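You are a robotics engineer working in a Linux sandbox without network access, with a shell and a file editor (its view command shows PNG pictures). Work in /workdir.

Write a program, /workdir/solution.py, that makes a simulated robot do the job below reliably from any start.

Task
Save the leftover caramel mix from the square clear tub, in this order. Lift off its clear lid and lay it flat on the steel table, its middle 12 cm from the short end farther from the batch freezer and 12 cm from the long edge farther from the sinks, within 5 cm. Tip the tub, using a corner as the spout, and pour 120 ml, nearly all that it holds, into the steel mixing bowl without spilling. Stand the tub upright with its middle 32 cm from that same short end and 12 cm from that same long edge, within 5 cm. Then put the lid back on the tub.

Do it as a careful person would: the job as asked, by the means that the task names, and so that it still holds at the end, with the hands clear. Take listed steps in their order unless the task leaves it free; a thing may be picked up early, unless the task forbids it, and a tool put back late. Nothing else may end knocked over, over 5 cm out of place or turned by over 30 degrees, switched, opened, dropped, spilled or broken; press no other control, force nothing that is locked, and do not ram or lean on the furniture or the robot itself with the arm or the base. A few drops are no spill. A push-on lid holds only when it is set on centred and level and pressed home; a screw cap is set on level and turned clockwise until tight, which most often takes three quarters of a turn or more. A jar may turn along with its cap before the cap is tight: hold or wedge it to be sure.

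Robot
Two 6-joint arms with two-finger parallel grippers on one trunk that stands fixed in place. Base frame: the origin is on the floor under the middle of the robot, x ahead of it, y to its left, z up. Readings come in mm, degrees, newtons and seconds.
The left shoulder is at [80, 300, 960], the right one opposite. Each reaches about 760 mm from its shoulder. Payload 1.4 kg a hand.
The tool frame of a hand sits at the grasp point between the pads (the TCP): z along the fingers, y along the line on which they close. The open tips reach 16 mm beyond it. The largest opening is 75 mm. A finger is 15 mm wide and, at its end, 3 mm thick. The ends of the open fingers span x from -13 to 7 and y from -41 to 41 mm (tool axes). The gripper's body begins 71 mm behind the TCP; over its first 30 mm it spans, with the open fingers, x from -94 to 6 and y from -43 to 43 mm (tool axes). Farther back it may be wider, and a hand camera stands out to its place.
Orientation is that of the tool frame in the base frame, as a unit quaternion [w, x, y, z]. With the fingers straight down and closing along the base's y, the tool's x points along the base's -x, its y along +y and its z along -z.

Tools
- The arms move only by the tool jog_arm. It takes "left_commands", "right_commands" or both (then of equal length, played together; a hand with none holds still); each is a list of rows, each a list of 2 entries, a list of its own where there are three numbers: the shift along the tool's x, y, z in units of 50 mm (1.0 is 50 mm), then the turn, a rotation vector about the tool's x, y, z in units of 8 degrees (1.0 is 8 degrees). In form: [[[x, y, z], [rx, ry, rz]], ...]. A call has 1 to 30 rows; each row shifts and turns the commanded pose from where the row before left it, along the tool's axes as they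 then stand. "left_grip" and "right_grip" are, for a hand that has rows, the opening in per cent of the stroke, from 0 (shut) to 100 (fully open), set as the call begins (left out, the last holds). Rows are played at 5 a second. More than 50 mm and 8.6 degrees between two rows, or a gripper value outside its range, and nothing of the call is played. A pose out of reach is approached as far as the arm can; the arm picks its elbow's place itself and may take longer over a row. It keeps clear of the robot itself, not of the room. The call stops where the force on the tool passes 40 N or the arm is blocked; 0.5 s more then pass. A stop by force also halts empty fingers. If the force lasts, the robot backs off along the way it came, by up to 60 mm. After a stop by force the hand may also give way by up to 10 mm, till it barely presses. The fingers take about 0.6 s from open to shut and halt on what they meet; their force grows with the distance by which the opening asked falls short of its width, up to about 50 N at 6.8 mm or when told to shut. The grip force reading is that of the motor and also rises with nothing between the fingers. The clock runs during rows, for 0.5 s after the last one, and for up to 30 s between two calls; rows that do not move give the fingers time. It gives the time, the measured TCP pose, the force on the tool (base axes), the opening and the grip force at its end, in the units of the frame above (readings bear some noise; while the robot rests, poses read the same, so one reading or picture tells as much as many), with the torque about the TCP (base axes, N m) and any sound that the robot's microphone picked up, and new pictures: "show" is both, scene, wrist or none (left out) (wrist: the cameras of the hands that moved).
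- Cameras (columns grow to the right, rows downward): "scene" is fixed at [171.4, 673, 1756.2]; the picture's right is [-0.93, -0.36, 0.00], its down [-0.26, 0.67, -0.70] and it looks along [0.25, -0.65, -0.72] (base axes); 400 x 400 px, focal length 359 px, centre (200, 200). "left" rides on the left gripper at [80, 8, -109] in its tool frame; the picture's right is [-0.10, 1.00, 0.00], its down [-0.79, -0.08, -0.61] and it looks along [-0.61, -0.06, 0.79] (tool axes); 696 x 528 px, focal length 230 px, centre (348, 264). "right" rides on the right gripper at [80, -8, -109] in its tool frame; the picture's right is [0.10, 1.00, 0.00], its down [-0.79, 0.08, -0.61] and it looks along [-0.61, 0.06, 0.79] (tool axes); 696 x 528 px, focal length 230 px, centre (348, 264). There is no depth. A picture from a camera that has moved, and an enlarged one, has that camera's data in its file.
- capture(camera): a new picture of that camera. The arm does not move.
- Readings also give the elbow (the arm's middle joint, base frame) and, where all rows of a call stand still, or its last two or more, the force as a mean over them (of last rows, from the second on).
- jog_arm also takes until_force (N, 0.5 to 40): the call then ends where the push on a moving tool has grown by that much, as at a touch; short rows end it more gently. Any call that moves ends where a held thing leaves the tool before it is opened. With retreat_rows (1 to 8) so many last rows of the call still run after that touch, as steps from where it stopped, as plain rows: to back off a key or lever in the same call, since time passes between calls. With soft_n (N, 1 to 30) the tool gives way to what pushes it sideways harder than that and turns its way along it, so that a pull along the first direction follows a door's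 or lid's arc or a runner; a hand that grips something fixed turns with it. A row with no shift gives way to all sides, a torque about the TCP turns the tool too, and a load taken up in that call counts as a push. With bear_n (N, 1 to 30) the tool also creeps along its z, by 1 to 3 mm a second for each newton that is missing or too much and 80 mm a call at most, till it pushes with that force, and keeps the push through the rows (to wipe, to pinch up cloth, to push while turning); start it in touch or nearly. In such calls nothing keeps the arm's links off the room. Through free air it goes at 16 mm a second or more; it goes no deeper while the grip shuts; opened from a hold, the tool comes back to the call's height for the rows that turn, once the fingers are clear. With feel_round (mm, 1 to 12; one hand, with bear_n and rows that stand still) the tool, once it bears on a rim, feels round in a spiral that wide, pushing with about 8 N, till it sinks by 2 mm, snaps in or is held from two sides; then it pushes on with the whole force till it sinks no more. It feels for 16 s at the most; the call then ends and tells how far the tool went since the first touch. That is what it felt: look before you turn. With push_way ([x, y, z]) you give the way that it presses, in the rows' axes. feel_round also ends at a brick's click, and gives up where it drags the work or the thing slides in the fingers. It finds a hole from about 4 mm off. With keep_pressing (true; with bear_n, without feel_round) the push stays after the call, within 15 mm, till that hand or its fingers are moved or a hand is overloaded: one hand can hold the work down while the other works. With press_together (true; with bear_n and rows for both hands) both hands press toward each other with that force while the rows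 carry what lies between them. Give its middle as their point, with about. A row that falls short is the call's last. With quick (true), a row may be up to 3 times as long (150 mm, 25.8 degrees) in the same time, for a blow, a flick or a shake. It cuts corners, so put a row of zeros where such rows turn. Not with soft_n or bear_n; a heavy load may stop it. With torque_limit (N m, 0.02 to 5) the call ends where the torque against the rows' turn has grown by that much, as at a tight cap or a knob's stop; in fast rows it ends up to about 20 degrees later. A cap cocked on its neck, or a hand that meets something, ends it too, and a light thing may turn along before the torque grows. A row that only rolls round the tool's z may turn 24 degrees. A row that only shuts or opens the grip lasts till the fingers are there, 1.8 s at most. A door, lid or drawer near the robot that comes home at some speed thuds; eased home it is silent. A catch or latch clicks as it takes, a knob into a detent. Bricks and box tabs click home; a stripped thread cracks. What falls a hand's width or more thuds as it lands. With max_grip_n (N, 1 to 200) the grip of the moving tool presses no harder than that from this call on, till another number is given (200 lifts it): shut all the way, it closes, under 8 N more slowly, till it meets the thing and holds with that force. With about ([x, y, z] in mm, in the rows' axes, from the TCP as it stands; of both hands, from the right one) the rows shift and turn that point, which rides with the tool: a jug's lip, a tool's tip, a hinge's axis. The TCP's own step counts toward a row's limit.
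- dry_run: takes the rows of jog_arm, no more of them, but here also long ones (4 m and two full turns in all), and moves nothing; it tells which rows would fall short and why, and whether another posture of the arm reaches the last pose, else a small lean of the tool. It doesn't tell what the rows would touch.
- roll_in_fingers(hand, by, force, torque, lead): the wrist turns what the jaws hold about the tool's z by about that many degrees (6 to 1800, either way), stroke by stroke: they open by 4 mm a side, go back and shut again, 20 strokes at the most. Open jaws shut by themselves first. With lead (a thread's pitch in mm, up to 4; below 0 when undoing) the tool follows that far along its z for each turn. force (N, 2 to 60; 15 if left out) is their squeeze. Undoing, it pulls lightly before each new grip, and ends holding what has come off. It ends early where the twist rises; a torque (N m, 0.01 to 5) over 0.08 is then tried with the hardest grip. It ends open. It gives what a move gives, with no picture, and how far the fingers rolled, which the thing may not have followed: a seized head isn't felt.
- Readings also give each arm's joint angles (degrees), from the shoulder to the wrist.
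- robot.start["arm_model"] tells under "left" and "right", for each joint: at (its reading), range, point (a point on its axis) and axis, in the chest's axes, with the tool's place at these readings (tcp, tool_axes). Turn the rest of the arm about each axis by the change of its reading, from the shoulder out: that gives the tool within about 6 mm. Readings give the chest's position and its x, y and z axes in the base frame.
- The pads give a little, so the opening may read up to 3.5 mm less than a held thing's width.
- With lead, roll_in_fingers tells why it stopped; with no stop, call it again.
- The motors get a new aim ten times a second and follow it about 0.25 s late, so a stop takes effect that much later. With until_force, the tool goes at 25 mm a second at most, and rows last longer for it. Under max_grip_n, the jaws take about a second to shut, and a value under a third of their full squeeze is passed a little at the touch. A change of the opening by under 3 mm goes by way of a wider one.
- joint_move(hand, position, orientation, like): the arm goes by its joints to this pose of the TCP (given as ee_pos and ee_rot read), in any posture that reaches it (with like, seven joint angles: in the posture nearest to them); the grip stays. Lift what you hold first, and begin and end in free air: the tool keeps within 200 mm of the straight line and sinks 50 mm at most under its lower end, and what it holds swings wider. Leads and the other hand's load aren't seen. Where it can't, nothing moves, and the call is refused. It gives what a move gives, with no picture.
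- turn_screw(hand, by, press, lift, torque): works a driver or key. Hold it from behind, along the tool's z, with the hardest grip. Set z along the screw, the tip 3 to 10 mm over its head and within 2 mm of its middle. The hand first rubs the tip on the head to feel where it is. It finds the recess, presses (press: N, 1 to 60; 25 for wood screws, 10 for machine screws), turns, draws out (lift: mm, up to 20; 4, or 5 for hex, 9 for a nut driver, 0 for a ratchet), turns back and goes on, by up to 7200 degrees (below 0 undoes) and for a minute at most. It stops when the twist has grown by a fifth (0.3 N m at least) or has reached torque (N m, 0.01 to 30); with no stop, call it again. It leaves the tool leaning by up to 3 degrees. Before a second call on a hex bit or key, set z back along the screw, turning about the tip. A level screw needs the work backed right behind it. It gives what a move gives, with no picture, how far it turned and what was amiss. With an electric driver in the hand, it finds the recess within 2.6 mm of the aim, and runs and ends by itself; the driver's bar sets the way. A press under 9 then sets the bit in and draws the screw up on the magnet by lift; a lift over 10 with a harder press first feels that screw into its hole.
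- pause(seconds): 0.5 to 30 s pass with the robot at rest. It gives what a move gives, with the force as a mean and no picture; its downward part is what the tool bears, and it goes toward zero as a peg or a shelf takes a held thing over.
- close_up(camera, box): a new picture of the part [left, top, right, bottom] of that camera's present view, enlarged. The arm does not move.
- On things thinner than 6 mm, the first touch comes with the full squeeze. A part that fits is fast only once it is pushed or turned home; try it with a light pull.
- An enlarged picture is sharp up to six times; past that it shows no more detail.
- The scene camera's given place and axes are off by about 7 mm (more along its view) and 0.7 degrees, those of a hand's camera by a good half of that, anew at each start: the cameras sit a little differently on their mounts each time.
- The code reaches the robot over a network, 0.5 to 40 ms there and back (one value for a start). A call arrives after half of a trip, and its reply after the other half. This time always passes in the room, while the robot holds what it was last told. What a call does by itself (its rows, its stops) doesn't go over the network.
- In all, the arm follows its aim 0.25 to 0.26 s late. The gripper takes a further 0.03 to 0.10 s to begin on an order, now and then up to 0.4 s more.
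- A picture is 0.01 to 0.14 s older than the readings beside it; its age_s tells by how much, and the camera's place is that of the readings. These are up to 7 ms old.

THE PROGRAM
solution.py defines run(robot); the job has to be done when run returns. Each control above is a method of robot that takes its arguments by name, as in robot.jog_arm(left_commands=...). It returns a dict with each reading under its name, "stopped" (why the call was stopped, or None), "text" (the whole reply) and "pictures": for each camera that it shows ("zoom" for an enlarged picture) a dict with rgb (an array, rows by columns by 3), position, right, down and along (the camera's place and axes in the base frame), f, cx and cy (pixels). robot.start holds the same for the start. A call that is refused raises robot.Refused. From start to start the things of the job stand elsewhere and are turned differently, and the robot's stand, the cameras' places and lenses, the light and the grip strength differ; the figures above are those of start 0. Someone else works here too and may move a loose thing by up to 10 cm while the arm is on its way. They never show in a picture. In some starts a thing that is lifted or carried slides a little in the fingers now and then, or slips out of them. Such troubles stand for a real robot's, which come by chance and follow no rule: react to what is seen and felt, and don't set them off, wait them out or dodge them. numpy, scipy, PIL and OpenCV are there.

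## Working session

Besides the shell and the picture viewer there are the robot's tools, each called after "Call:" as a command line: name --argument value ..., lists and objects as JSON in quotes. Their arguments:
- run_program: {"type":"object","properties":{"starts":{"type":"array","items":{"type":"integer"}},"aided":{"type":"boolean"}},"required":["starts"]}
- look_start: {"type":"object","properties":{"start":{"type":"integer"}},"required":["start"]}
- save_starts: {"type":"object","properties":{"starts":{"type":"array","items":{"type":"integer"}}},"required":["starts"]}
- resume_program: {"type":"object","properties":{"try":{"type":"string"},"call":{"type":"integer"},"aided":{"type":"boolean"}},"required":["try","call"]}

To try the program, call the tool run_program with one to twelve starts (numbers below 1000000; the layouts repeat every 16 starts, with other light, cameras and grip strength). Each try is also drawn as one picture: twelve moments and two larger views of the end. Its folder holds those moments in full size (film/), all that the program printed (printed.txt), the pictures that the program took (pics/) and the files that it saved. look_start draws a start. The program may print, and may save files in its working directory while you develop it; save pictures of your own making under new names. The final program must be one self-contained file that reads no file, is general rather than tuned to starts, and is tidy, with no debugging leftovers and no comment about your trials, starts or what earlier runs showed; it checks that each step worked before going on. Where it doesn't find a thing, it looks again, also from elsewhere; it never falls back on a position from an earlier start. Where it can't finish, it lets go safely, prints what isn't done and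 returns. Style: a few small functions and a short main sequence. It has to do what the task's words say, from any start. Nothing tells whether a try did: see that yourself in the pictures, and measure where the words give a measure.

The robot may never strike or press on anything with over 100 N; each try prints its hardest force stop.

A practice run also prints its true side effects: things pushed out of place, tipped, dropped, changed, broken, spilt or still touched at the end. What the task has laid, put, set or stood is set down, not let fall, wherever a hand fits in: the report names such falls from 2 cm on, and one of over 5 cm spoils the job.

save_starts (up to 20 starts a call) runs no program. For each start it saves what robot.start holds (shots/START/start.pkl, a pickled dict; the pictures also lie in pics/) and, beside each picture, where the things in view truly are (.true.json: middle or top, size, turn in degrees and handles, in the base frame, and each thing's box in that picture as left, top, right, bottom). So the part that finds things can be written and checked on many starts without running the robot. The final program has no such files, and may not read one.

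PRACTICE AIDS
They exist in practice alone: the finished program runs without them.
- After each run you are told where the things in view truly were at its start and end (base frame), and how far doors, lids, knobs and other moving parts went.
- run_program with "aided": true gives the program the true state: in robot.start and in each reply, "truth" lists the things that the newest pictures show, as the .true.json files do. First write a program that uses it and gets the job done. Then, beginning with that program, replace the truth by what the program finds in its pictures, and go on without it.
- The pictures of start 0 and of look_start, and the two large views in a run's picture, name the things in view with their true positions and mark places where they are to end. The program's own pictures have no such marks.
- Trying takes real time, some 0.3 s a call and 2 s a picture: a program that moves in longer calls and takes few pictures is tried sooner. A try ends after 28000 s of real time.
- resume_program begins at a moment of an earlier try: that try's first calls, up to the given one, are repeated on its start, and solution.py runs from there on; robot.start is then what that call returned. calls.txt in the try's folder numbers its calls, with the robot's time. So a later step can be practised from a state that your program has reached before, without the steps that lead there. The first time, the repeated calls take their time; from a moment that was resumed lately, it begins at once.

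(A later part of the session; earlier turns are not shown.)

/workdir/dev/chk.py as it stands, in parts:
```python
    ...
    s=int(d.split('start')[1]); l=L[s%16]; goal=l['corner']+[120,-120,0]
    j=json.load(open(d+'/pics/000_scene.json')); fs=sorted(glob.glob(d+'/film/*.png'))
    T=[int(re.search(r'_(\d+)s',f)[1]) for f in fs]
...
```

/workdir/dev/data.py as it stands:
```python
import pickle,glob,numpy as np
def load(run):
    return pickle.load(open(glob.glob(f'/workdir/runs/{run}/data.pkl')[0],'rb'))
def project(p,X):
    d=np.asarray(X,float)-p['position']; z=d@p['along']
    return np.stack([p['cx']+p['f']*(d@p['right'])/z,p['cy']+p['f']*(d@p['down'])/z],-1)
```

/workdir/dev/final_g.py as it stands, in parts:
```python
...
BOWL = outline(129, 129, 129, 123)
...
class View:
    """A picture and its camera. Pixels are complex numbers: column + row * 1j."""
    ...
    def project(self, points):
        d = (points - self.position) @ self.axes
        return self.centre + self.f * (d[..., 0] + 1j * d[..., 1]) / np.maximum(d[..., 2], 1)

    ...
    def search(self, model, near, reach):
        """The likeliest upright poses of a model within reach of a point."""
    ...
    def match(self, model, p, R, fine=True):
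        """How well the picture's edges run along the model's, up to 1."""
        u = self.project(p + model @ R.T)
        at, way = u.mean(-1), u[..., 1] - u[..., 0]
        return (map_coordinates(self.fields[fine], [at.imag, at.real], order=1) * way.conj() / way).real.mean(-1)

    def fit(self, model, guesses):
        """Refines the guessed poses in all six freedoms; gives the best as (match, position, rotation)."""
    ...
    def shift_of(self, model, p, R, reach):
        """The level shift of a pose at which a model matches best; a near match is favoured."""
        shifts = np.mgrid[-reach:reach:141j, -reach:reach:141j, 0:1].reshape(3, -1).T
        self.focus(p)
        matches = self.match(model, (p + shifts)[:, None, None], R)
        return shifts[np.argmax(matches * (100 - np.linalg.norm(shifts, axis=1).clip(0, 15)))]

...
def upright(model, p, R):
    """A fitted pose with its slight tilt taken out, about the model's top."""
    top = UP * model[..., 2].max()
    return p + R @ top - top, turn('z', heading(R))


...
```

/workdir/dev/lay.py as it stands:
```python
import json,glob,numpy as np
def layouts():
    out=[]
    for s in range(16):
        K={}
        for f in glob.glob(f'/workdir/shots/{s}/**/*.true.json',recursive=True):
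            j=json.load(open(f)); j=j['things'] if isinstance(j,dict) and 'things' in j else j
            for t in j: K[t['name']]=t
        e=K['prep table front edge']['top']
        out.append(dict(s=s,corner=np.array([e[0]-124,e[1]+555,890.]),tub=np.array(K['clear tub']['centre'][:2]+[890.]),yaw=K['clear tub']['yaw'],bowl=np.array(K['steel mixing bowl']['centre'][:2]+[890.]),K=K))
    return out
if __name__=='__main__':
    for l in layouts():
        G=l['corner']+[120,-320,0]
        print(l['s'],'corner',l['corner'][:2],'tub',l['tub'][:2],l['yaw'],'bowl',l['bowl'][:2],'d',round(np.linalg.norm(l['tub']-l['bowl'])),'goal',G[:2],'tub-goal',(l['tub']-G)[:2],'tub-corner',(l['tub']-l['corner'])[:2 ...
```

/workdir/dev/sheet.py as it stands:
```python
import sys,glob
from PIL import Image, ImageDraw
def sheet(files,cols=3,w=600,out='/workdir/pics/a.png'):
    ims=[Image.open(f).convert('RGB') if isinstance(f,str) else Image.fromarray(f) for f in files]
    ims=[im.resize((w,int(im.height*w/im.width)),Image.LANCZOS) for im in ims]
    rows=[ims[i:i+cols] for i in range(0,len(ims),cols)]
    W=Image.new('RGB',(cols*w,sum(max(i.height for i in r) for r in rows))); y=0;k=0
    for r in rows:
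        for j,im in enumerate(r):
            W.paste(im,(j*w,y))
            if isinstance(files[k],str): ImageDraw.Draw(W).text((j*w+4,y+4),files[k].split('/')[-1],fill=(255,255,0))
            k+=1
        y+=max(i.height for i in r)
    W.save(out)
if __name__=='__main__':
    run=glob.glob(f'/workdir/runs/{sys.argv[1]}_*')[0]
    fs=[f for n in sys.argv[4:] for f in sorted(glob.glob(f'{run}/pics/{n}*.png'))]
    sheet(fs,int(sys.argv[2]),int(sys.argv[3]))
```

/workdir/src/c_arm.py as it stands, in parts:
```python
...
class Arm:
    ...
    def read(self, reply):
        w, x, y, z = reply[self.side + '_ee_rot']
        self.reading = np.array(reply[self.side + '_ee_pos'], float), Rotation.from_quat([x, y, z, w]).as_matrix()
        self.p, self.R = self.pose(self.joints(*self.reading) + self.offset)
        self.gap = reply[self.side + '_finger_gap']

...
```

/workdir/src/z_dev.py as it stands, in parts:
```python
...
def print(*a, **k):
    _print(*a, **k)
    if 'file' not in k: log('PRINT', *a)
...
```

View /workdir/runs/080_start920/film.png

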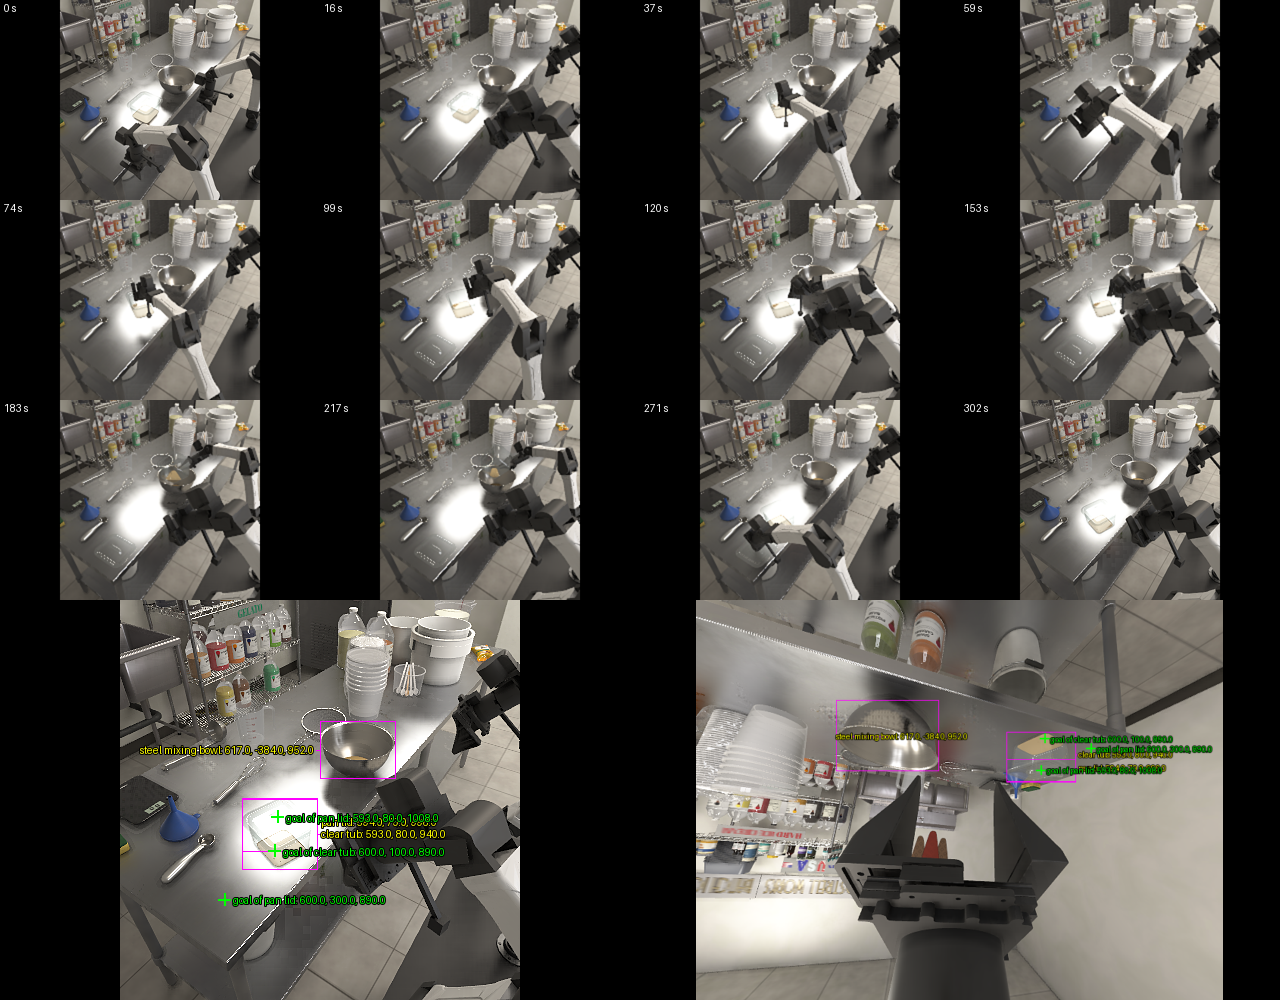

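```bash
cd /workdir; cut -c1-170 runs/080_start920/calls.txt | sed -n 60,215p; ls runs/080_start920/pics/*.png | xargs -n1 basename | tr '\n' ' '
```

```text
60 75.0 s jog_arm
61 75.7 s jog_arm
62 76.4 s jog_arm
63 77.2 s jog_arm
64 78.9 s jog_arm
65 80.4 s jog_arm
66 81.3 s jog_arm
67 84.0 s jog_arm
68 85.3 s jog_arm
69 86.2 s jog_arm
70 87.1 s jog_arm
71 88.0 s jog_arm
72 88.9 s jog_arm
73 89.7 s jog_arm
74 91.3 s jog_arm
75 93.5 s jog_arm
76 94.6 s jog_arm
77 96.3 s jog_arm
78 96.3 s close_up
79 99.4 s jog_arm
80 99.4 s close_up
81 103.1 s jog_arm
82 103.1 s close_up
83 105.8 s jog_arm
84 105.8 s close_up
85 108.9 s jog_arm
86 108.9 s close_up
87 109.5 s close_up
88 112.5 s jog_arm
89 112.5 s close_up
90 114.5 s jog_arm
91 115.7 s jog_arm
92 117.4 s jog_arm
93 118.1 s jog_arm
94 119.8 s jog_arm
95 119.8 s close_up
96 121.0 s jog_arm
97 121.9 s jog_arm
98 123.1 s jog_arm
99 124.8 s jog_arm
100 126.7 s jog_arm
101 127.7 s jog_arm
102 131.4 s jog_arm
103 132.7 s jog_arm
104 135.8 s jog_arm
105 135.8 s close_up
106 139.5 s jog_arm
107 139.6 s close_up
108 142.2 s jog_arm
109 142.2 s close_up
110 145.1 s jog_arm
111 145.1 s close_up
112 145.6 s close_up
113 148.6 s jog_arm
114 148.6 s close_up
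115 150.6 s jog_arm
116 151.7 s jog_arm
117 153.4 s jog_arm
118 154.1 s jog_arm
119 155.8 s jog_arm
120 155.8 s close_up
121 157.1 s jog_arm
122 158.0 s jog_arm
123 159.1 s jog_arm
124 160.2 s jog_arm
125 162.1 s jog_arm
126 166.2 s jog_arm
127 167.3 s jog_arm
128 167.3 s close_up
129 170.2 s pause
130 170.2 s capture
131 172.1 s jog_arm
132 174.0 s jog_arm
133 175.7 s jog_arm
134 177.2 s jog_arm
135 182.8 s pause
136 184.9 s jog_arm
137 186.0 s jog_arm
138 188.5 s pause
139 188.5 s capture
140 190.4 s jog_arm
141 192.3 s jog_arm
142 195.2 s jog_arm
143 196.6 s jog_arm
144 202.1 s pause
145 204.8 s jog_arm
146 205.9 s jog_arm
147 208.4 s pause
148 208.4 s capture
149 210.3 s jog_arm
150 212.2 s jog_arm
151 216.1 s jog_arm
152 217.4 s jog_arm
153 222.9 s pause
154 225.8 s jog_arm
155 226.9 s jog_arm
156 229.4 s pause
157 229.4 s capture
158 231.4 s jog_arm
159 234.1 s jog_arm
160 236.2 s jog_arm
161 237.3 s jog_arm
162 238.0 s jog_arm
163 240.1 s jog_arm
164 242.2 s jog_arm
165 242.9 s jog_arm
166 247.0 s jog_arm
167 249.7 s jog_arm
168 249.8 s close_up
169 252.2 s jog_arm
170 252.3 s close_up
171 254.9 s jog_arm
172 254.9 s close_up
173 256.6 s jog_arm
174 256.6 s close_up
175 259.1 s jog_arm
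176 259.1 s close_up
177 261.1 s jog_arm
178 262.0 s jog_arm
179 262.9 s jog_arm
180 263.8 s jog_arm
181 264.7 s jog_arm
182 265.4 s jog_arm
183 266.1 s jog_arm
184 266.8 s jog_arm
185 267.5 s jog_arm
186 269.2 s jog_arm
187 270.5 s jog_arm
188 271.2 s jog_arm
189 273.5 s jog_arm
190 275.8 s jog_arm
191 276.7 s jog_arm
192 277.8 s jog_arm
193 278.9 s jog_arm
194 279.9 s jog_arm
195 280.9 s jog_arm
196 281.6 s jog_arm
197 282.4 s jog_arm
198 283.1 s jog_arm
199 283.1 s close_up
200 284.8 s jog_arm
201 289.7 s jog_arm
202 291.2 s jog_arm
203 293.3 s jog_arm
204 294.2 s jog_arm
205 296.3 s jog_arm
206 296.3 s close_up
207 296.9 s close_up
208 300.3 s jog_arm
209 301.6 s jog_arm
000_left.png 000_right.png 000_scene.png 007_right.png 010_right.png 012_right.png 016_left.png 018_left.png 021_left.png 023_zoom.png 026_zoom.png 028_zoom.png 045_zoom.png 046_zoom.png 047_zoom.png 050_zoom.png 051_zoom.png 052_zoom.png 055_zoom.png 056_zoom.png 057_zoom.png 059_zoom.png 060_zoom.png 062_zoom.png 064_zoom.png 094_zoom.png 097_zoom.png 099_zoom.png 102_zoom.png 104_zoom.png 105_zoom.png 108_zoom.png 115_zoom.png 127_zoom.png 129_zoom.png 131_zoom.png 134_zoom.png 135_zoom.png 137_zoom.png 144_zoom.png 153_zoom.png 155_right.png 166_right.png 177_right.png 188_right.png 200_zoom.png 202_zoom.png 204_zoom.png 207_zoom.png 209_zoom.png 233_zoom.png 241_zoom.png 242_zoom.png 
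```

View /workdir/runs/080_start913/film.png

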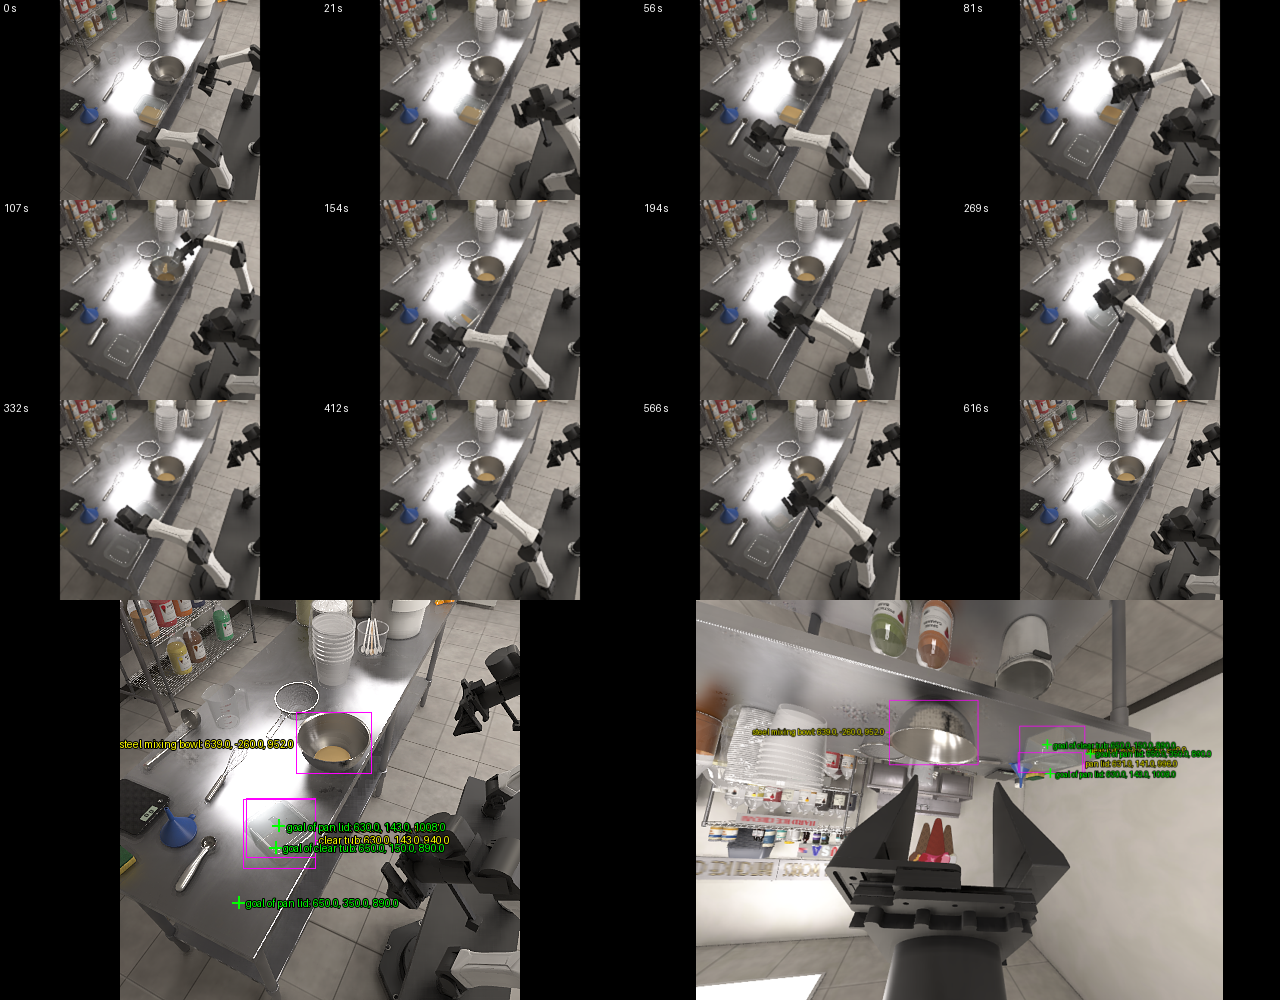

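```bash
cd /workdir/dev && cat off.py | head -40; python3 - <<'E'
from PIL import Image, ImageDraw
import glob
d='/workdir/runs/080_start920/'
fs=[d+'pics/'+x+'.png' for x in '097_zoom 099_zoom 102_zoom 104_zoom 105_zoom 108_zoom 115_zoom 127_zoom 129_zoom 131_zoom 134_zoom 135_zoom 137_zoom 144_zoom 153_zoom 155_right'.split()]
S=Image.new('RGB',(4*390,4*296))
for i,f in enumerate(fs):
    im=Image.open(f).convert('RGB').resize((390,296)); ImageDraw.Draw(im).text((4,4),f.split('/')[-1],fill=(255,255,0)); S.paste(im,(i%4*390,i//4*296))
S.save('/workdir/pics/a920.png')
E
```

```text
import sys,time,glob,pickle
for f in ('a_head','b_see','c_arm','d_steps'): exec(open(f'/workdir/src/{f}.py').read())
from data import load
from lay import layouts
np.set_printoptions(precision=1,suppress=True,linewidth=190)
class Fake(Arm):
    def __init__(s,side):
        s.side=side; s.sign=1 if side=='left' else -1; s.shoulder=np.array([60,300*s.sign,960.]); s.offset=np.zeros(6)
        class E: position=np.array([80,8*s.sign,-109.])
        s.eye=E
def V(d):
    v=View(d['pic']); v.position,v.axes=d['position'],d['axes']; return v
def part(v,m,p,R):
    f=blur(edge_field(v.layers,1.2),0.7*v.f/np.linalg.norm(p-v.position)); return v.match(m,p,R,f)
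def enh(rgb,gain=6):
    g=rgb.astype(np.float32); return np.clip(128+gain*(cv2.GaussianBlur(g,(0,0),0.8)-cv2.GaussianBlur(g,(0,0),7)),0,255).astype(np.uint8)
def dots(img,v,m,p,R,c=(255,0,0)):
    for u in v.project(p+m.mean(1)@R.T): cv2.circle(img,(int(round(u.real)),int(round(u.imag))),1,c,-1)
    return img
from sheet import sheet
```

View /workdir/pics/a920.png

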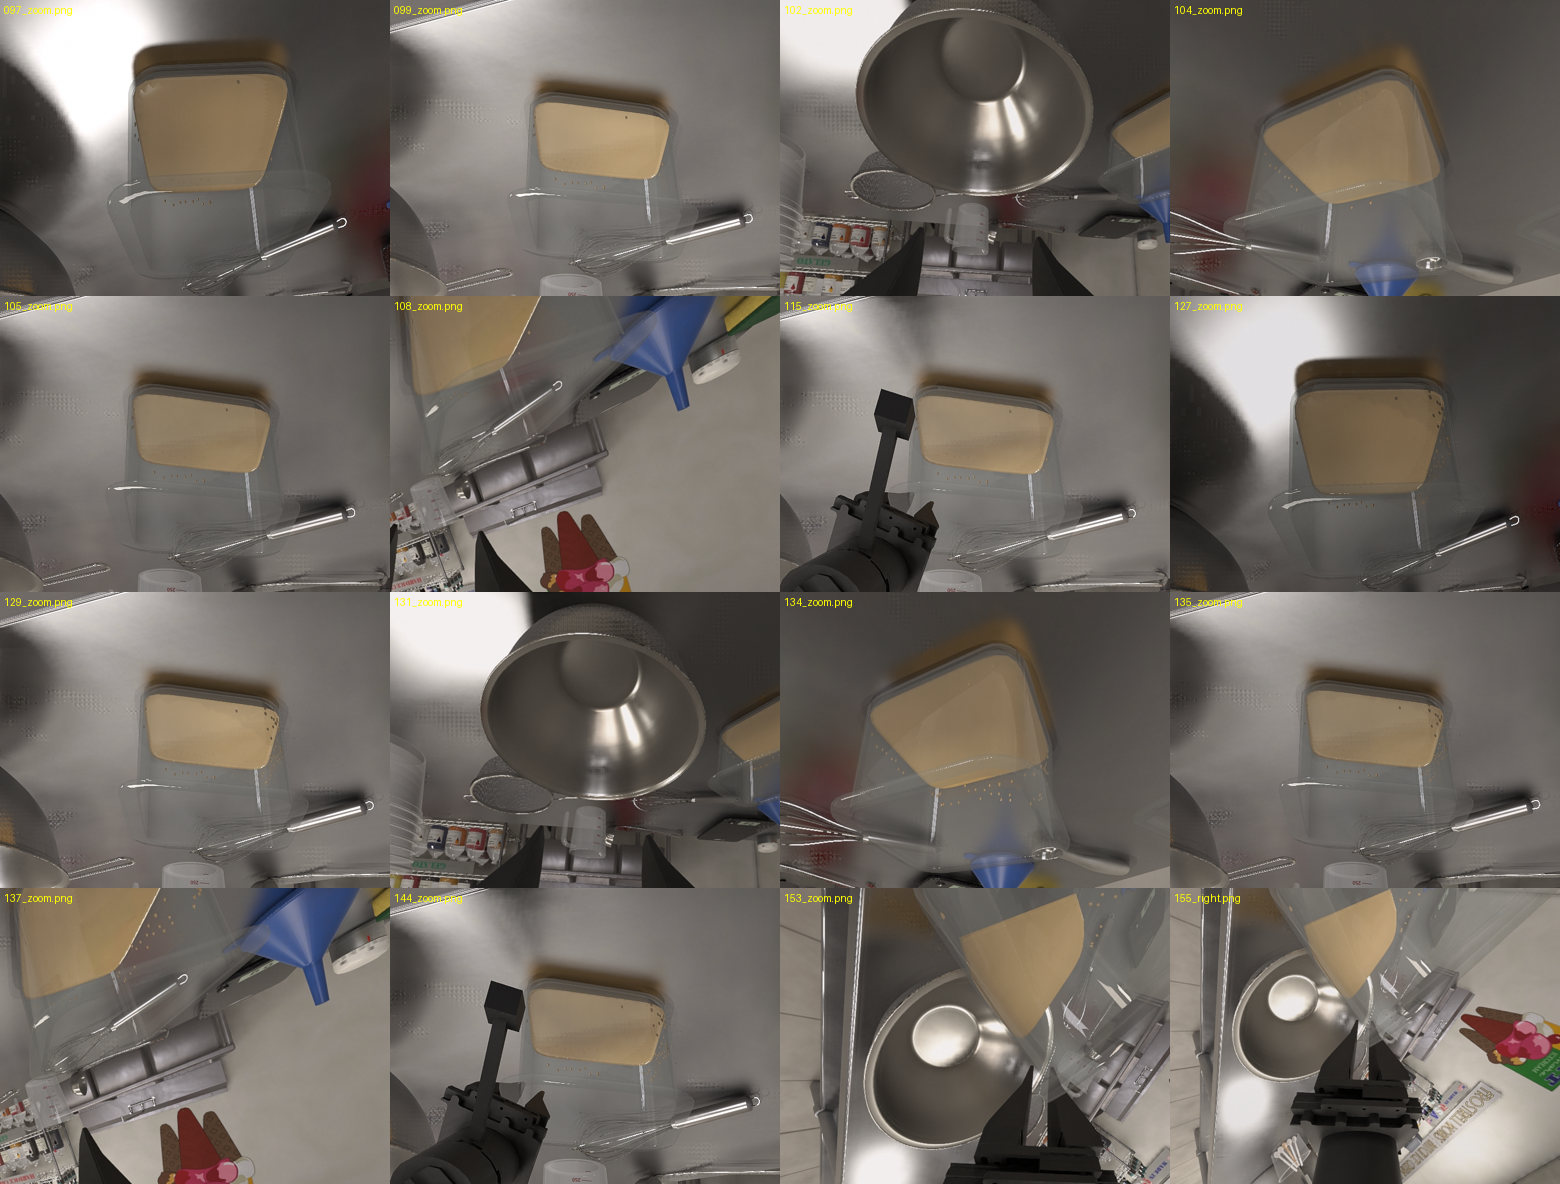

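```bash
cd /workdir/dev && cat > b920.py <<'E'
exec(open('off.py').read())
import json,re
from PIL import Image
d='/workdir/runs/080_start920'
j=json.load(open(d+'/pics/000_scene.json'))
ims=[]
for f in sorted(glob.glob(d+'/film/*.png')):
    a=np.array(Image.open(f).convert('RGB')); h,w=a.shape[:2]; a=a[:,(w-h)//2:(w+h)//2]
    v=View(dict(j,rgb=cv2.resize(a,(400,400),interpolation=cv2.INTER_AREA)))
    b=np.array([595,-320,890.])
    s=v.shift_of(BOWL,b,np.eye(3),90); print(f.split('/')[-1],s,round(v.match(BOWL,b+s,np.eye(3)),2))
    u=v.project(b+[0,60,100]); im=cv2.resize(cv2.getRectSubPix(v.rgb,(170,170),(u.real,u.imag)),(390,390),interpolation=cv2.INTER_CUBIC)
    for q in (v.project(b+BOWL[:,0])-u)*390/170: cv2.circle(im,(int(195+q.real),int(195+q.imag)),1,(255,0,0),-1)
    cv2.putText(im,f.split('/')[-1],(5,22),0,0.7,(255,255,0),2); ims.append(im)
for n in ('102_zoom','131_zoom','153_zoom','155_right','166_right'):
    jj=json.load(open(f'{d}/pics/{n}.json')); v=View(dict(jj,rgb=np.array(Image.open(f'{d}/pics/{n}.png').convert('RGB'))))
    m,p,R=v.fit(BOWL,v.search(BOWL,np.array([595,-330,890.]),120)); print(n,round(m,2),upright(BOWL,p,R)[0],v.position)
sheet(ims,4,390)
E
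python3 b920.py
```

```text
00_0s.png [-5.1  6.4  0. ] 0.55
01_16s.png [-3.9  3.9  0. ] 0.55
02_37s.png [-3.9  3.9  0. ] 0.56
03_59s.png [-3.9  3.9  0. ] 0.56
04_74s.png [-2.6  3.9  0. ] 0.56
05_99s.png [-20.6  24.4   0. ] 0.31
06_120s.png [-27.   23.1   0. ] 0.3
07_153s.png [-24.4  21.9   0. ] 0.28
08_183s.png [-2.6  3.9  0. ] 0.47
09_217s.png [-2.6 -1.3  0. ] 0.52
10_271s.png [ 15.4 -63.    0. ] 0.63
11_302s.png [ 15.4 -61.7   0. ] 0.7
102_zoom 0.78 [ 616.7 -321.5  888.2] [ 357.8 -310.2 1202.7]
131_zoom 0.76 [ 614.9 -323.1  889.6] [ 343.8 -310.2 1204.8]
153_zoom 0.57 [ 608.2 -319.6  884.5] [ 430.1 -226.3 1183.2]
155_right 0.56 [ 606.6 -321.   883.5] [ 430.2 -226.4 1183. ]
166_right 0.58 [ 608.3 -320.   883.6] [ 429.4 -228.2 1182. ]
```

View /workdir/pics/a.png

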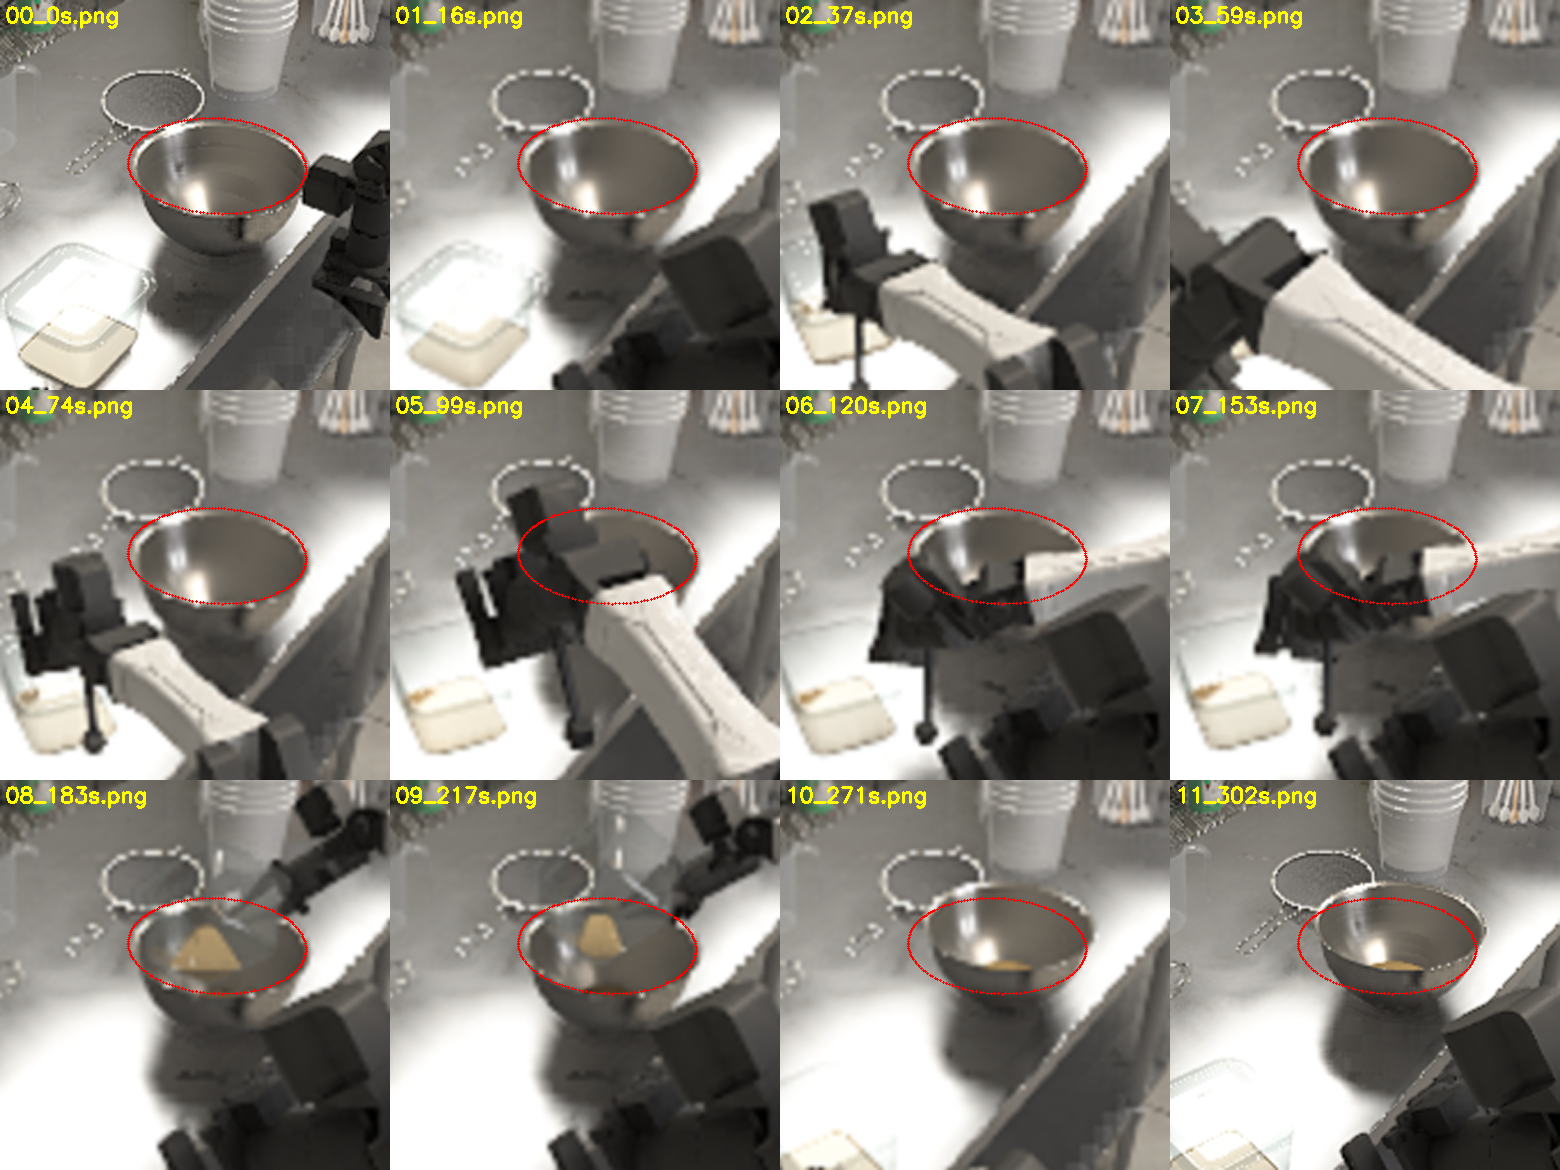

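```bash
cd /workdir/dev && python3 - <<'E'
from PIL import Image, ImageDraw
import glob
d='/workdir/runs/080_start920/'
fs=[d+'pics/'+x+'.png' for x in '155_right 166_right 177_right 188_right 200_zoom'.split()]+sorted(glob.glob('/workdir/runs/079_start910/pics/1*_right.png'))[:1]
S=Image.new('RGB',(3*520,2*395))
for i,f in enumerate(fs):
    im=Image.open(f).convert('RGB').resize((520,395)); ImageDraw.Draw(im).text((4,4),f[14:],fill=(255,255,0)); S.paste(im,(i%3*520,i//3*395))
S.save('/workdir/pics/b920.png')
E
cat /workdir/src/z_dev.py; cat /workdir/src/build.sh; ls /workdir/dev
```

```text
# ================= development diagnostics (not part of the final program)
import pickle, traceback, sys
np.set_printoptions(precision=1, suppress=True, linewidth=200)
KNOWN, DATA, CLOCK, TARGET = {}, [], [0, 0], [None]
PEEK = PROBE = False
def log(*a):
    with open('log.txt', 'a') as f: print(f'[{CLOCK[1]:3d} {CLOCK[0]:5.1f}]', *a, file=f)
_print = print
def print(*a, **k):
    _print(*a, **k)
    if 'file' not in k: log('PRINT', *a)
def state():
    return ' | '.join(f"{n[:5]} {[int(c) for c in KNOWN[n]['centre']]} y{KNOWN[n]['yaw']:.0f} t{KNOWN[n]['tilt']}" for n in ('pan lid', 'clear tub', 'steel mixing bowl') if n in KNOWN)
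class Spy:
    def __init__(s, robot):
        s.robot, s.start, s.Refused = robot, robot.start, robot.Refused; s.take(robot.start)
    def take(s, r):
        for t in r.get('truth') or []: KNOWN[t['name']] = t
        CLOCK[0] = r.get('time_s', CLOCK[0])
    def __getattr__(s, n):
        def call(**k):
            r = getattr(s.robot, n)(**k); s.take(r); CLOCK[1] += 1
            t = r['text'].lower()
            if r.get('stopped') or 'sound' in t or 'heard' in t or 'reach' in t:
                log('REPLY', ' / '.join(l for l in r['text'].split('\n') if not l.startswith(('left_', 'right_', 'chest', 'time_s')))[:500])
            return r
        return call
def model_name(m):
    return next((k for k, v in globals().items() if v is m), '?')
def callers():
    return [f.name for f in traceback.extract_stack()[:-2] if f.name not in ('move', 'shift', 'follow', 'swing', 'posture', 'grip', '<genexpr>', '<listcomp>')]
_fit, _follow, _init, _run, _left, _off, _put = View.fit, Arm.follow, View.__init__, run, caramel_left, View.tub_shift, put_lid
def init(s, picture):
    _init(s, picture); s.raw = picture
def keep(v, **k):
    DATA.append(dict(pic=v.raw, position=v.position, axes=v.axes, truth=dict(KNOWN), call=CLOCK[1], **k))
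def fit(s, model, guesses, *a, **k):
    r = _fit(s, model, guesses, *a, **k); name = model_name(model); who = '.'.join(callers()[-2:])
    t = KNOWN.get({'LID': 'pan lid', 'BOWL': 'steel mixing bowl'}.get(name, 'clear tub')); p, R = upright(model, *r[1:3]); e = ''
    if t: e = f"err {p - (np.array(t['centre']) - [0, 0, t['size'][2] / 2])} yaw {heading(R, t['yaw']) - t['yaw']:.1f}"
    log(f'FIT {len(DATA)} {who} {name} {r[0]:.2f}', f'hd {s.match(HANDLE, *r[1:]):.2f}' if name == 'LID' else '', f'{p} h{heading(R):.0f}', e)
    keep(s, who=who, name=name, guesses=guesses, result=r)
    return r
def off(s, p, R, reach):
    r = _off(s, p, R, reach); log(f'OFFSET {len(DATA)} {reach} {r[:2]}', state()); keep(s, who='offset', name='', result=(r, p, R)); return r
_lid_offset = lid_offset
def lid_offset(*a):
    r = _lid_offset(*a); log(f'SEATED {r:.1f}', state()); return r
def follow(s, poses, **k):
    try: r = _follow(s, poses, **k)
    finally: log('  ', s.side[0], *callers()[-2:], s.aim[0], 'err', s.p - s.aim[0], 'rot', rotvec(s.R @ s.aim[1].T), 'gap', s.gap, 'room', round(s.room(s.aim)))
    who = callers()
    if KNOWN and PEEK and (k.get('opening') is not None and not poses or who[-1] == 'seat_lid'):
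        s.robot.capture(camera='scene'); log('TRUE', who[-1], state(), 'tcp', s.p)
    return r
def caramel_left(pinch):
    r = _left(pinch); arm = pinch.arm
    log(f'POOL {r:.1f}', state(), {k: v for k, v in KNOWN.get('clear tub', {}).items() if k not in ('name', 'centre', 'size', 'yaw', 'tilt', 'box')})
    return r
ERR = None
def put_lid(arm, goal, *a):
    log('PUT', goal[0], round(heading(goal[1])), a)
    if ERR and on_tub(goal[0]):
        e = ERR.pop(0); log('ERR', e); goal = goal[0] + [*e[:2], 0], turn('z', e[2]) @ goal[1]
    _put(arm, goal, *a)
View.fit, Arm.follow, View.__init__, View.tub_shift = fit, follow, init, off
def run(robot):
    try: _run(Spy(robot))
    except BaseException: print(traceback.format_exc()[-700:])
    pickle.dump(DATA, open('data.pkl', 'wb'))
SAMPLE = None
_withdraw = Job.withdraw
def sample(job):
    if not SAMPLE or traceback.extract_stack()[-2].name != 'run': return _withdraw(job)
    rng = np.random.default_rng(int(job.corner[0] * 100))
    seat = job.lid
    for k in range(SAMPLE):
        try:
            jiggle = k % 3 == 2
            r, a = (rng.uniform(9, 18), rng.uniform(0, 6.28)) if jiggle else (rng.uniform(4, 14), rng.uniform(0, 6.28))
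            e, yaw = np.array([r * np.cos(a), r * np.sin(a), 0]), rng.uniform(-7, 7) if jiggle else rng.uniform(-3, 3)
            log('SAMPLE', k, e, round(yaw, 1), 'jiggle' if jiggle else '')
            goal = seat[0] + e, turn('z', yaw) @ seat[1]
            job.move_lid(goal); job.lid = seat
            if jiggle: seat_lid(job.left)
            job.left.let_go(); job.find_lid(); lid_offset(job.left, job.tub)
            if jiggle and KNOWN['pan lid']['centre'][2] < 997: seat = job.lid
        except Trouble as t:
            log('PRINT sample trouble', t); _withdraw(job); job.find_lid()
    _withdraw(job)
Job.withdraw = sample
WEDGE = None
_pour = Job.pour
def wedge_shots(job, label):
    pinch, arm = job.pinch, job.right
    arm.robot.pause(seconds=5)
    T = arm.R @ pinch.R.T; o = arm.p - T @ pinch.p
    for a, pts in ((job.left, o - job.shift + np.concatenate([RIM, CARAMEL]) * [1.4, 1.4, 1] @ T.T), (arm, None), (arm, o + CARAMEL * 1.3 @ T.T)):
        v = a.view(pts)
        keep(v, who='wedge', name=a.side, label=label, pose=(o - job.shift * (a is job.left), T @ turn('z', 90 * pinch.quarter)))
    log('WEDGE', label, state())
def pour(job):
    if not WEDGE: return _pour(job)
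    pinch = job.pinch; aim = pinch.aim_pour(job.bowl)
    job.left.swing(*viewpoint(job.left, aim[0] + [0, 90, 260], 330, 0))
    for t in WEDGE:
        if t > 50:
            tip(pinch, aim, t); wedge_shots(job, (t, 45))
            job.right.move(*pinch.pouring(*aim, 25), step=15, turn_step=3); wedge_shots(job, (t, 25))
            job.right.move(*pinch.pouring(*aim, 45), step=15, turn_step=3)
        else:
            job.right.move(*pinch.pouring(*aim, t), step=15, turn_step=3); job.right.move(*pinch.pouring(*aim, t)); wedge_shots(job, (0, t))
    raise SystemExit
Job.pour = pour
_sliding = sliding_pinch
def sliding_pinch(arm, tub, by, angle, bowl):
    c = _sliding(arm, tub, by, angle, bowl)
    if traceback.extract_stack()[-2].name == 'slide': log('SLIDE', arm.side, by, angle, c and (c.p, c.quarter))
    return c
SLIDES = None
_empty = Job.empty_tub
def empty_tub(job):
    """pour"""
    if not SLIDES: return _empty(job)
    global sliding_pinch
    for side, sign, angle in SLIDES:
        job.find_tub(); job.left.posture(PARK)
        job.bowl = find(job.right, 'bowl', BOWL, job.bowl)[0]
        tub = find(job.right, 'tub', job.tub_model, np.r_[job.tub[0][:2], job.bowl[2]])
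        job.shift = tub[0] - job.tub[0]; job.right.posture(PARK)
        def sliding_pinch(arm, tub, by, angle, bowl):
            if arm.side != side: return None
            room, c = max(((min(c.room(c.frame(tub), bowl), c.room(slid(c.frame(tub), by, angle), bowl)), c) for c in pinches(arm, sign * arm.sign, Pinch.SLIDING)), key=lambda c: c[0])
            log('SLIDE', arm.side, sign, by, angle, c.p, c.quarter, round(room), state())
            return c if room > 3 else None
        try: job.slide(np.array([-10, 10, 0]), angle)
        except Trouble as t: log('PRINT', t); job.withdraw()
    job.withdraw(); raise SystemExit
Job.empty_tub = empty_tub
def lift_test(robot):
    spy = Spy(robot); start = dict(robot.start if 'right_ee_pos' in robot.start else robot.pause(seconds=0.5))
    start['pictures'] = robot.capture(camera='right')['pictures']; spy.start = start
    arm = Arm(spy, 'right'); arm.grasp(10, 22); print('gap', arm.gap, 'force', spy.pause(seconds=0.5)['right_grasp_force'])
    try: lift_tub(arm); arm.robot.pause(seconds=1); arm.move(*arm.aim); print('lifted')
    except Trouble as t: print(t)
    for _ in range(3):
        try: arm.withdraw(); break
        except Trouble as t: print('again', t)
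#!/bin/bash
cd /workdir/src
cat a_head.py b_see.py c_arm.py d_steps.py > ../solution.py
if [ "$1" != final ]; then cat z_dev.py >> ../solution.py; for x in "$@"; do echo "$x" >> ../solution.py; done; fi
python -m py_compile ../solution.py && wc -l ../solution.py; rm -rf ../__pycache__
arm.py
b920.py
cases208.pkl
chk.py
chk2.py
collect.py
data.py
dev_f.py
dump.py
dv.py
final_a.py
final_b.py
final_c.py
final_d.py
final_e.py
final_g.py
geo.py
kin.py
kin_old.py
lay.py
lib0.py
lib1.py
lib2.py
man.py
off.py
r2.py
rect.py
seatdata.py
see.py
sheet.py
show.sh
src_v1
src_v2
src_v3
src_v4
src_v5
sv.py
t1.py
t10.py
t11.py
t12.py
t13.py
t14.py
t15.py
t16.py
t17.py
t18.py
t19.py
t2.py
t20.py
t21.py
t22.py
t23.py
t24.py
t25.py
t26.py
t27.py
t28.py
t29.py
t3.py
t30.py
t31.py
t32.py
t33.py
t34.py
t35.py
t36.py
t37.py
t38.py
t39.py
t4.py
t40.py
t41.py
t42.py
t43.py
t44.py
t45.py
t46.py
t47.py
t48.py
t49.py
t5.py
t50.py
t51.py
t52.py
t6.py
t60.py
t7.py
t8.py
t9.py
vol.py
```

View /workdir/pics/b920.png

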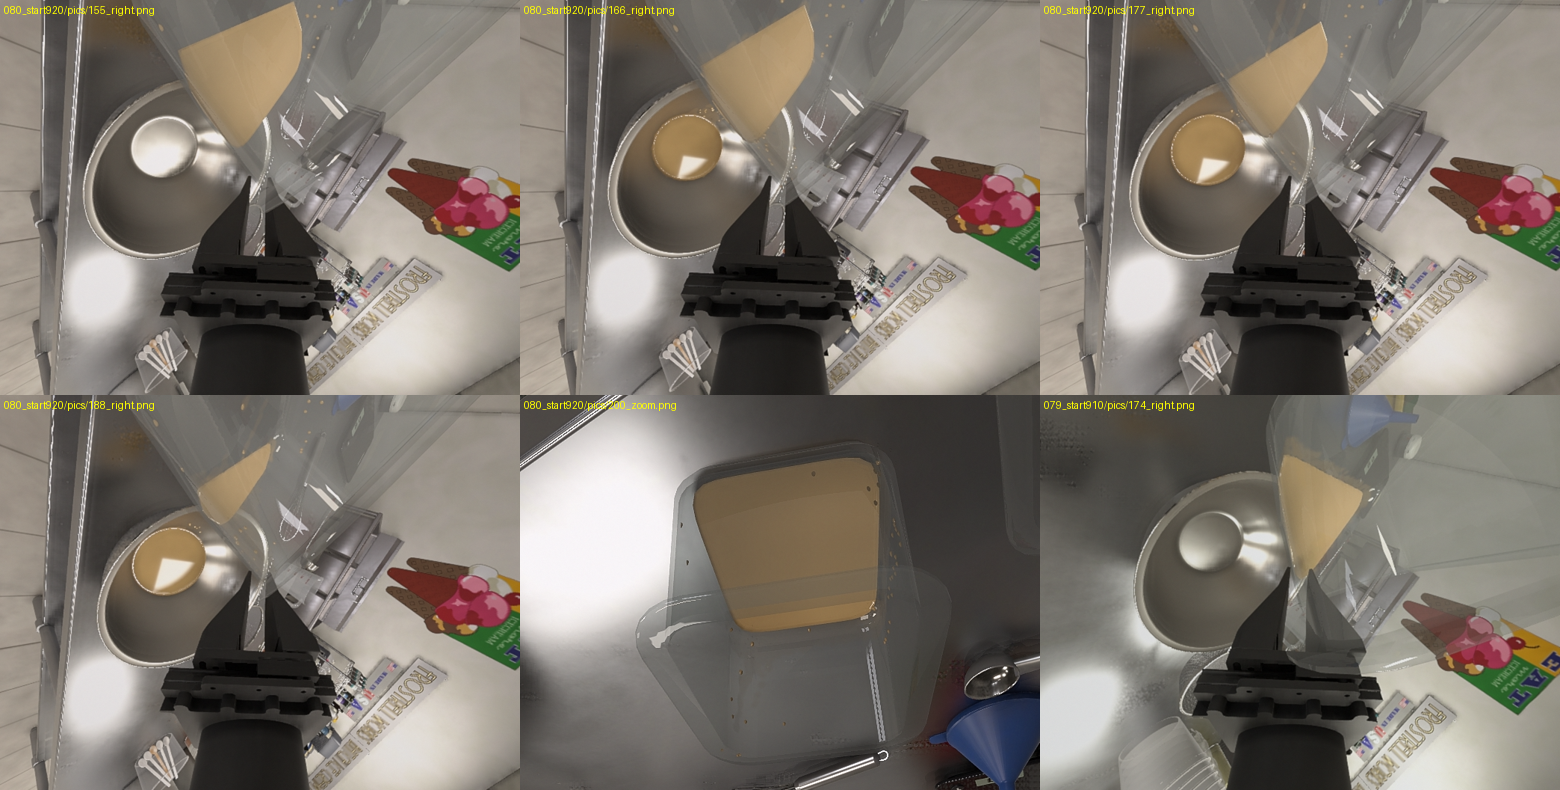

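```bash
cd /workdir && cp -r src dev/src_v6 && cat > solution.py <<'E'
def run(robot):
    print('gap', robot.start.get('right_finger_gap'), robot.start.get('right_ee_pos'), robot.start.get('right_ee_rot'), robot.start.get('right_grasp_force'))
    for cam in ('scene', 'right', 'left'):
        r = robot.capture(camera=cam)
        for t in r.get('truth') or []:
            if t['name'] in ('clear tub', 'steel mixing bowl'): print(cam, {k: v for k, v in t.items() if k != 'box'})
E
```

```text
(no output)
```

Call:
resume_program --try "080_start920" --call 125 --aided true

```text
start 920: the program ran to its end; ended at 162 s after 3 calls; force stops 0; side effects: gastro tub is still touched; gastro tub doesn't lie flat; picture: runs/081_start920/film.png
truly, at the start (base frame, mm): pan lid middle [614.0, 4.0, 996.0], turned 91.0 degrees; prep table front edge top [604.0, -135.0, 890.0], turned -90.0 degrees; clear tub middle [614.0, 4.0, 940.0], turned 91.0 degrees; steel mixing bowl middle [595.0, -320.0, 952.0], turned -87.0 degrees; ice cream scoop middle [775.0, 260.0, 903.0], turned -86.0 degrees
truly, at the end (base frame, mm): pan lid middle [587.0, 291.0, 899.0], turned -180.0 degrees; prep table front edge top [604.0, -135.0, 890.0], turned -90.0 degrees; clear tub middle [593.0, -38.0, 1026.0], turned 146.0 degrees; steel mixing bowl middle [595.0, -320.0, 952.0], turned -87.0 degrees; whisk middle [900.0, -80.0, 917.0], turned -87.0 degrees; ice cream scoop middle [775.0, 260.0, 903.0], turned -86.0 degrees
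gap 14.1 [584.2, -83.2, 1106.0] [0.478, 0.358, 0.801, 0.046] 43.1
scene {'name': 'clear tub', 'centre': [593.0, -38.0, 1026.0], 'size': [176.0, 162.0, 100.0], 'yaw': 146.0, 'tilt': 25, 'foot_top_z': [945.0, 1107.0]}
scene {'name': 'steel mixing bowl', 'centre': [595.0, -320.0, 952.0], 'size': [260.0, 256.0, 125.0], 'yaw': -87.0, 'tilt': 0, 'foot_top_z': [890.0, 1015.0]}
right {'name': 'clear tub', 'centre': [593.0, -38.0, 1026.0], 'size': [176.0, 162.0, 100.0], 'yaw': 146.0, 'tilt': 25, 'foot_top_z': [945.0, 1107.0]}
right {'name': 'steel mixing bowl', 'centre': [595.0, -320.0, 952.0], 'size': [260.0, 256.0, 125.0], 'yaw': -87.0, 'tilt': 0, 'foot_top_z': [890.0, 1015.0]}
left {'name': 'clear tub', 'centre': [593.0, -38.0, 1026.0], 'size': [176.0, 162.0, 100.0], 'yaw': 146.0, 'tilt': 25, 'foot_top_z': [945.0, 1107.0]}
left {'name': 'steel mixing bowl', 'centre': [595.0, -320.0, 952.0], 'size': [260.0, 256.0, 125.0], 'yaw': -87.0, 'tilt': 0, 'foot_top_z': [890.0, 1015.0]}
```

Call:
resume_program --try "080_start920" --call 158 --aided true

```text
start 920: the program ran to its end; ended at 231 s after 3 calls; force stops 0; side effects: gastro tub is still touched; gastro tub doesn't lie flat; picture: runs/082_start920/film.png
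truly, at the start (base frame, mm): pan lid middle [614.0, 4.0, 996.0], turned 91.0 degrees; prep table front edge top [604.0, -135.0, 890.0], turned -90.0 degrees; clear tub middle [614.0, 4.0, 940.0], turned 91.0 degrees; steel mixing bowl middle [595.0, -320.0, 952.0], turned -87.0 degrees; ice cream scoop middle [775.0, 260.0, 903.0], turned -86.0 degrees
truly, at the end (base frame, mm): pan lid middle [587.0, 291.0, 899.0], turned -180.0 degrees; prep table front edge top [604.0, -135.0, 890.0], turned -90.0 degrees; clear tub middle [549.0, -206.0, 1083.0], turned 151.0 degrees; steel mixing bowl middle [595.0, -321.0, 952.0], turned -87.0 degrees; sieve middle [835.0, -440.0, 936.0], turned 90.0 degrees
gap 14.0 [543.9, -266.0, 1151.3] [0.448, 0.367, 0.803, 0.139] 42.5
scene {'name': 'clear tub', 'centre': [549.0, -206.0, 1083.0], 'size': [176.0, 162.0, 100.0], 'yaw': 151.0, 'tilt': 16, 'foot_top_z': [1004.0, 1161.0]}
scene {'name': 'steel mixing bowl', 'centre': [595.0, -321.0, 952.0], 'size': [260.0, 256.0, 125.0], 'yaw': -87.0, 'tilt': 0, 'foot_top_z': [890.0, 1015.0]}
right {'name': 'clear tub', 'centre': [549.0, -206.0, 1083.0], 'size': [176.0, 162.0, 100.0], 'yaw': 151.0, 'tilt': 16, 'foot_top_z': [1004.0, 1161.0]}
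right {'name': 'steel mixing bowl', 'centre': [595.0, -321.0, 952.0], 'size': [260.0, 256.0, 125.0], 'yaw': -87.0, 'tilt': 0, 'foot_top_z': [890.0, 1015.0]}
left {'name': 'clear tub', 'centre': [549.0, -206.0, 1083.0], 'size': [176.0, 162.0, 100.0], 'yaw': 151.0, 'tilt': 16, 'foot_top_z': [1004.0, 1161.0]}
left {'name': 'steel mixing bowl', 'centre': [595.0, -321.0, 952.0], 'size': [260.0, 256.0, 125.0], 'yaw': -87.0, 'tilt': 0, 'foot_top_z': [890.0, 1015.0]}
```

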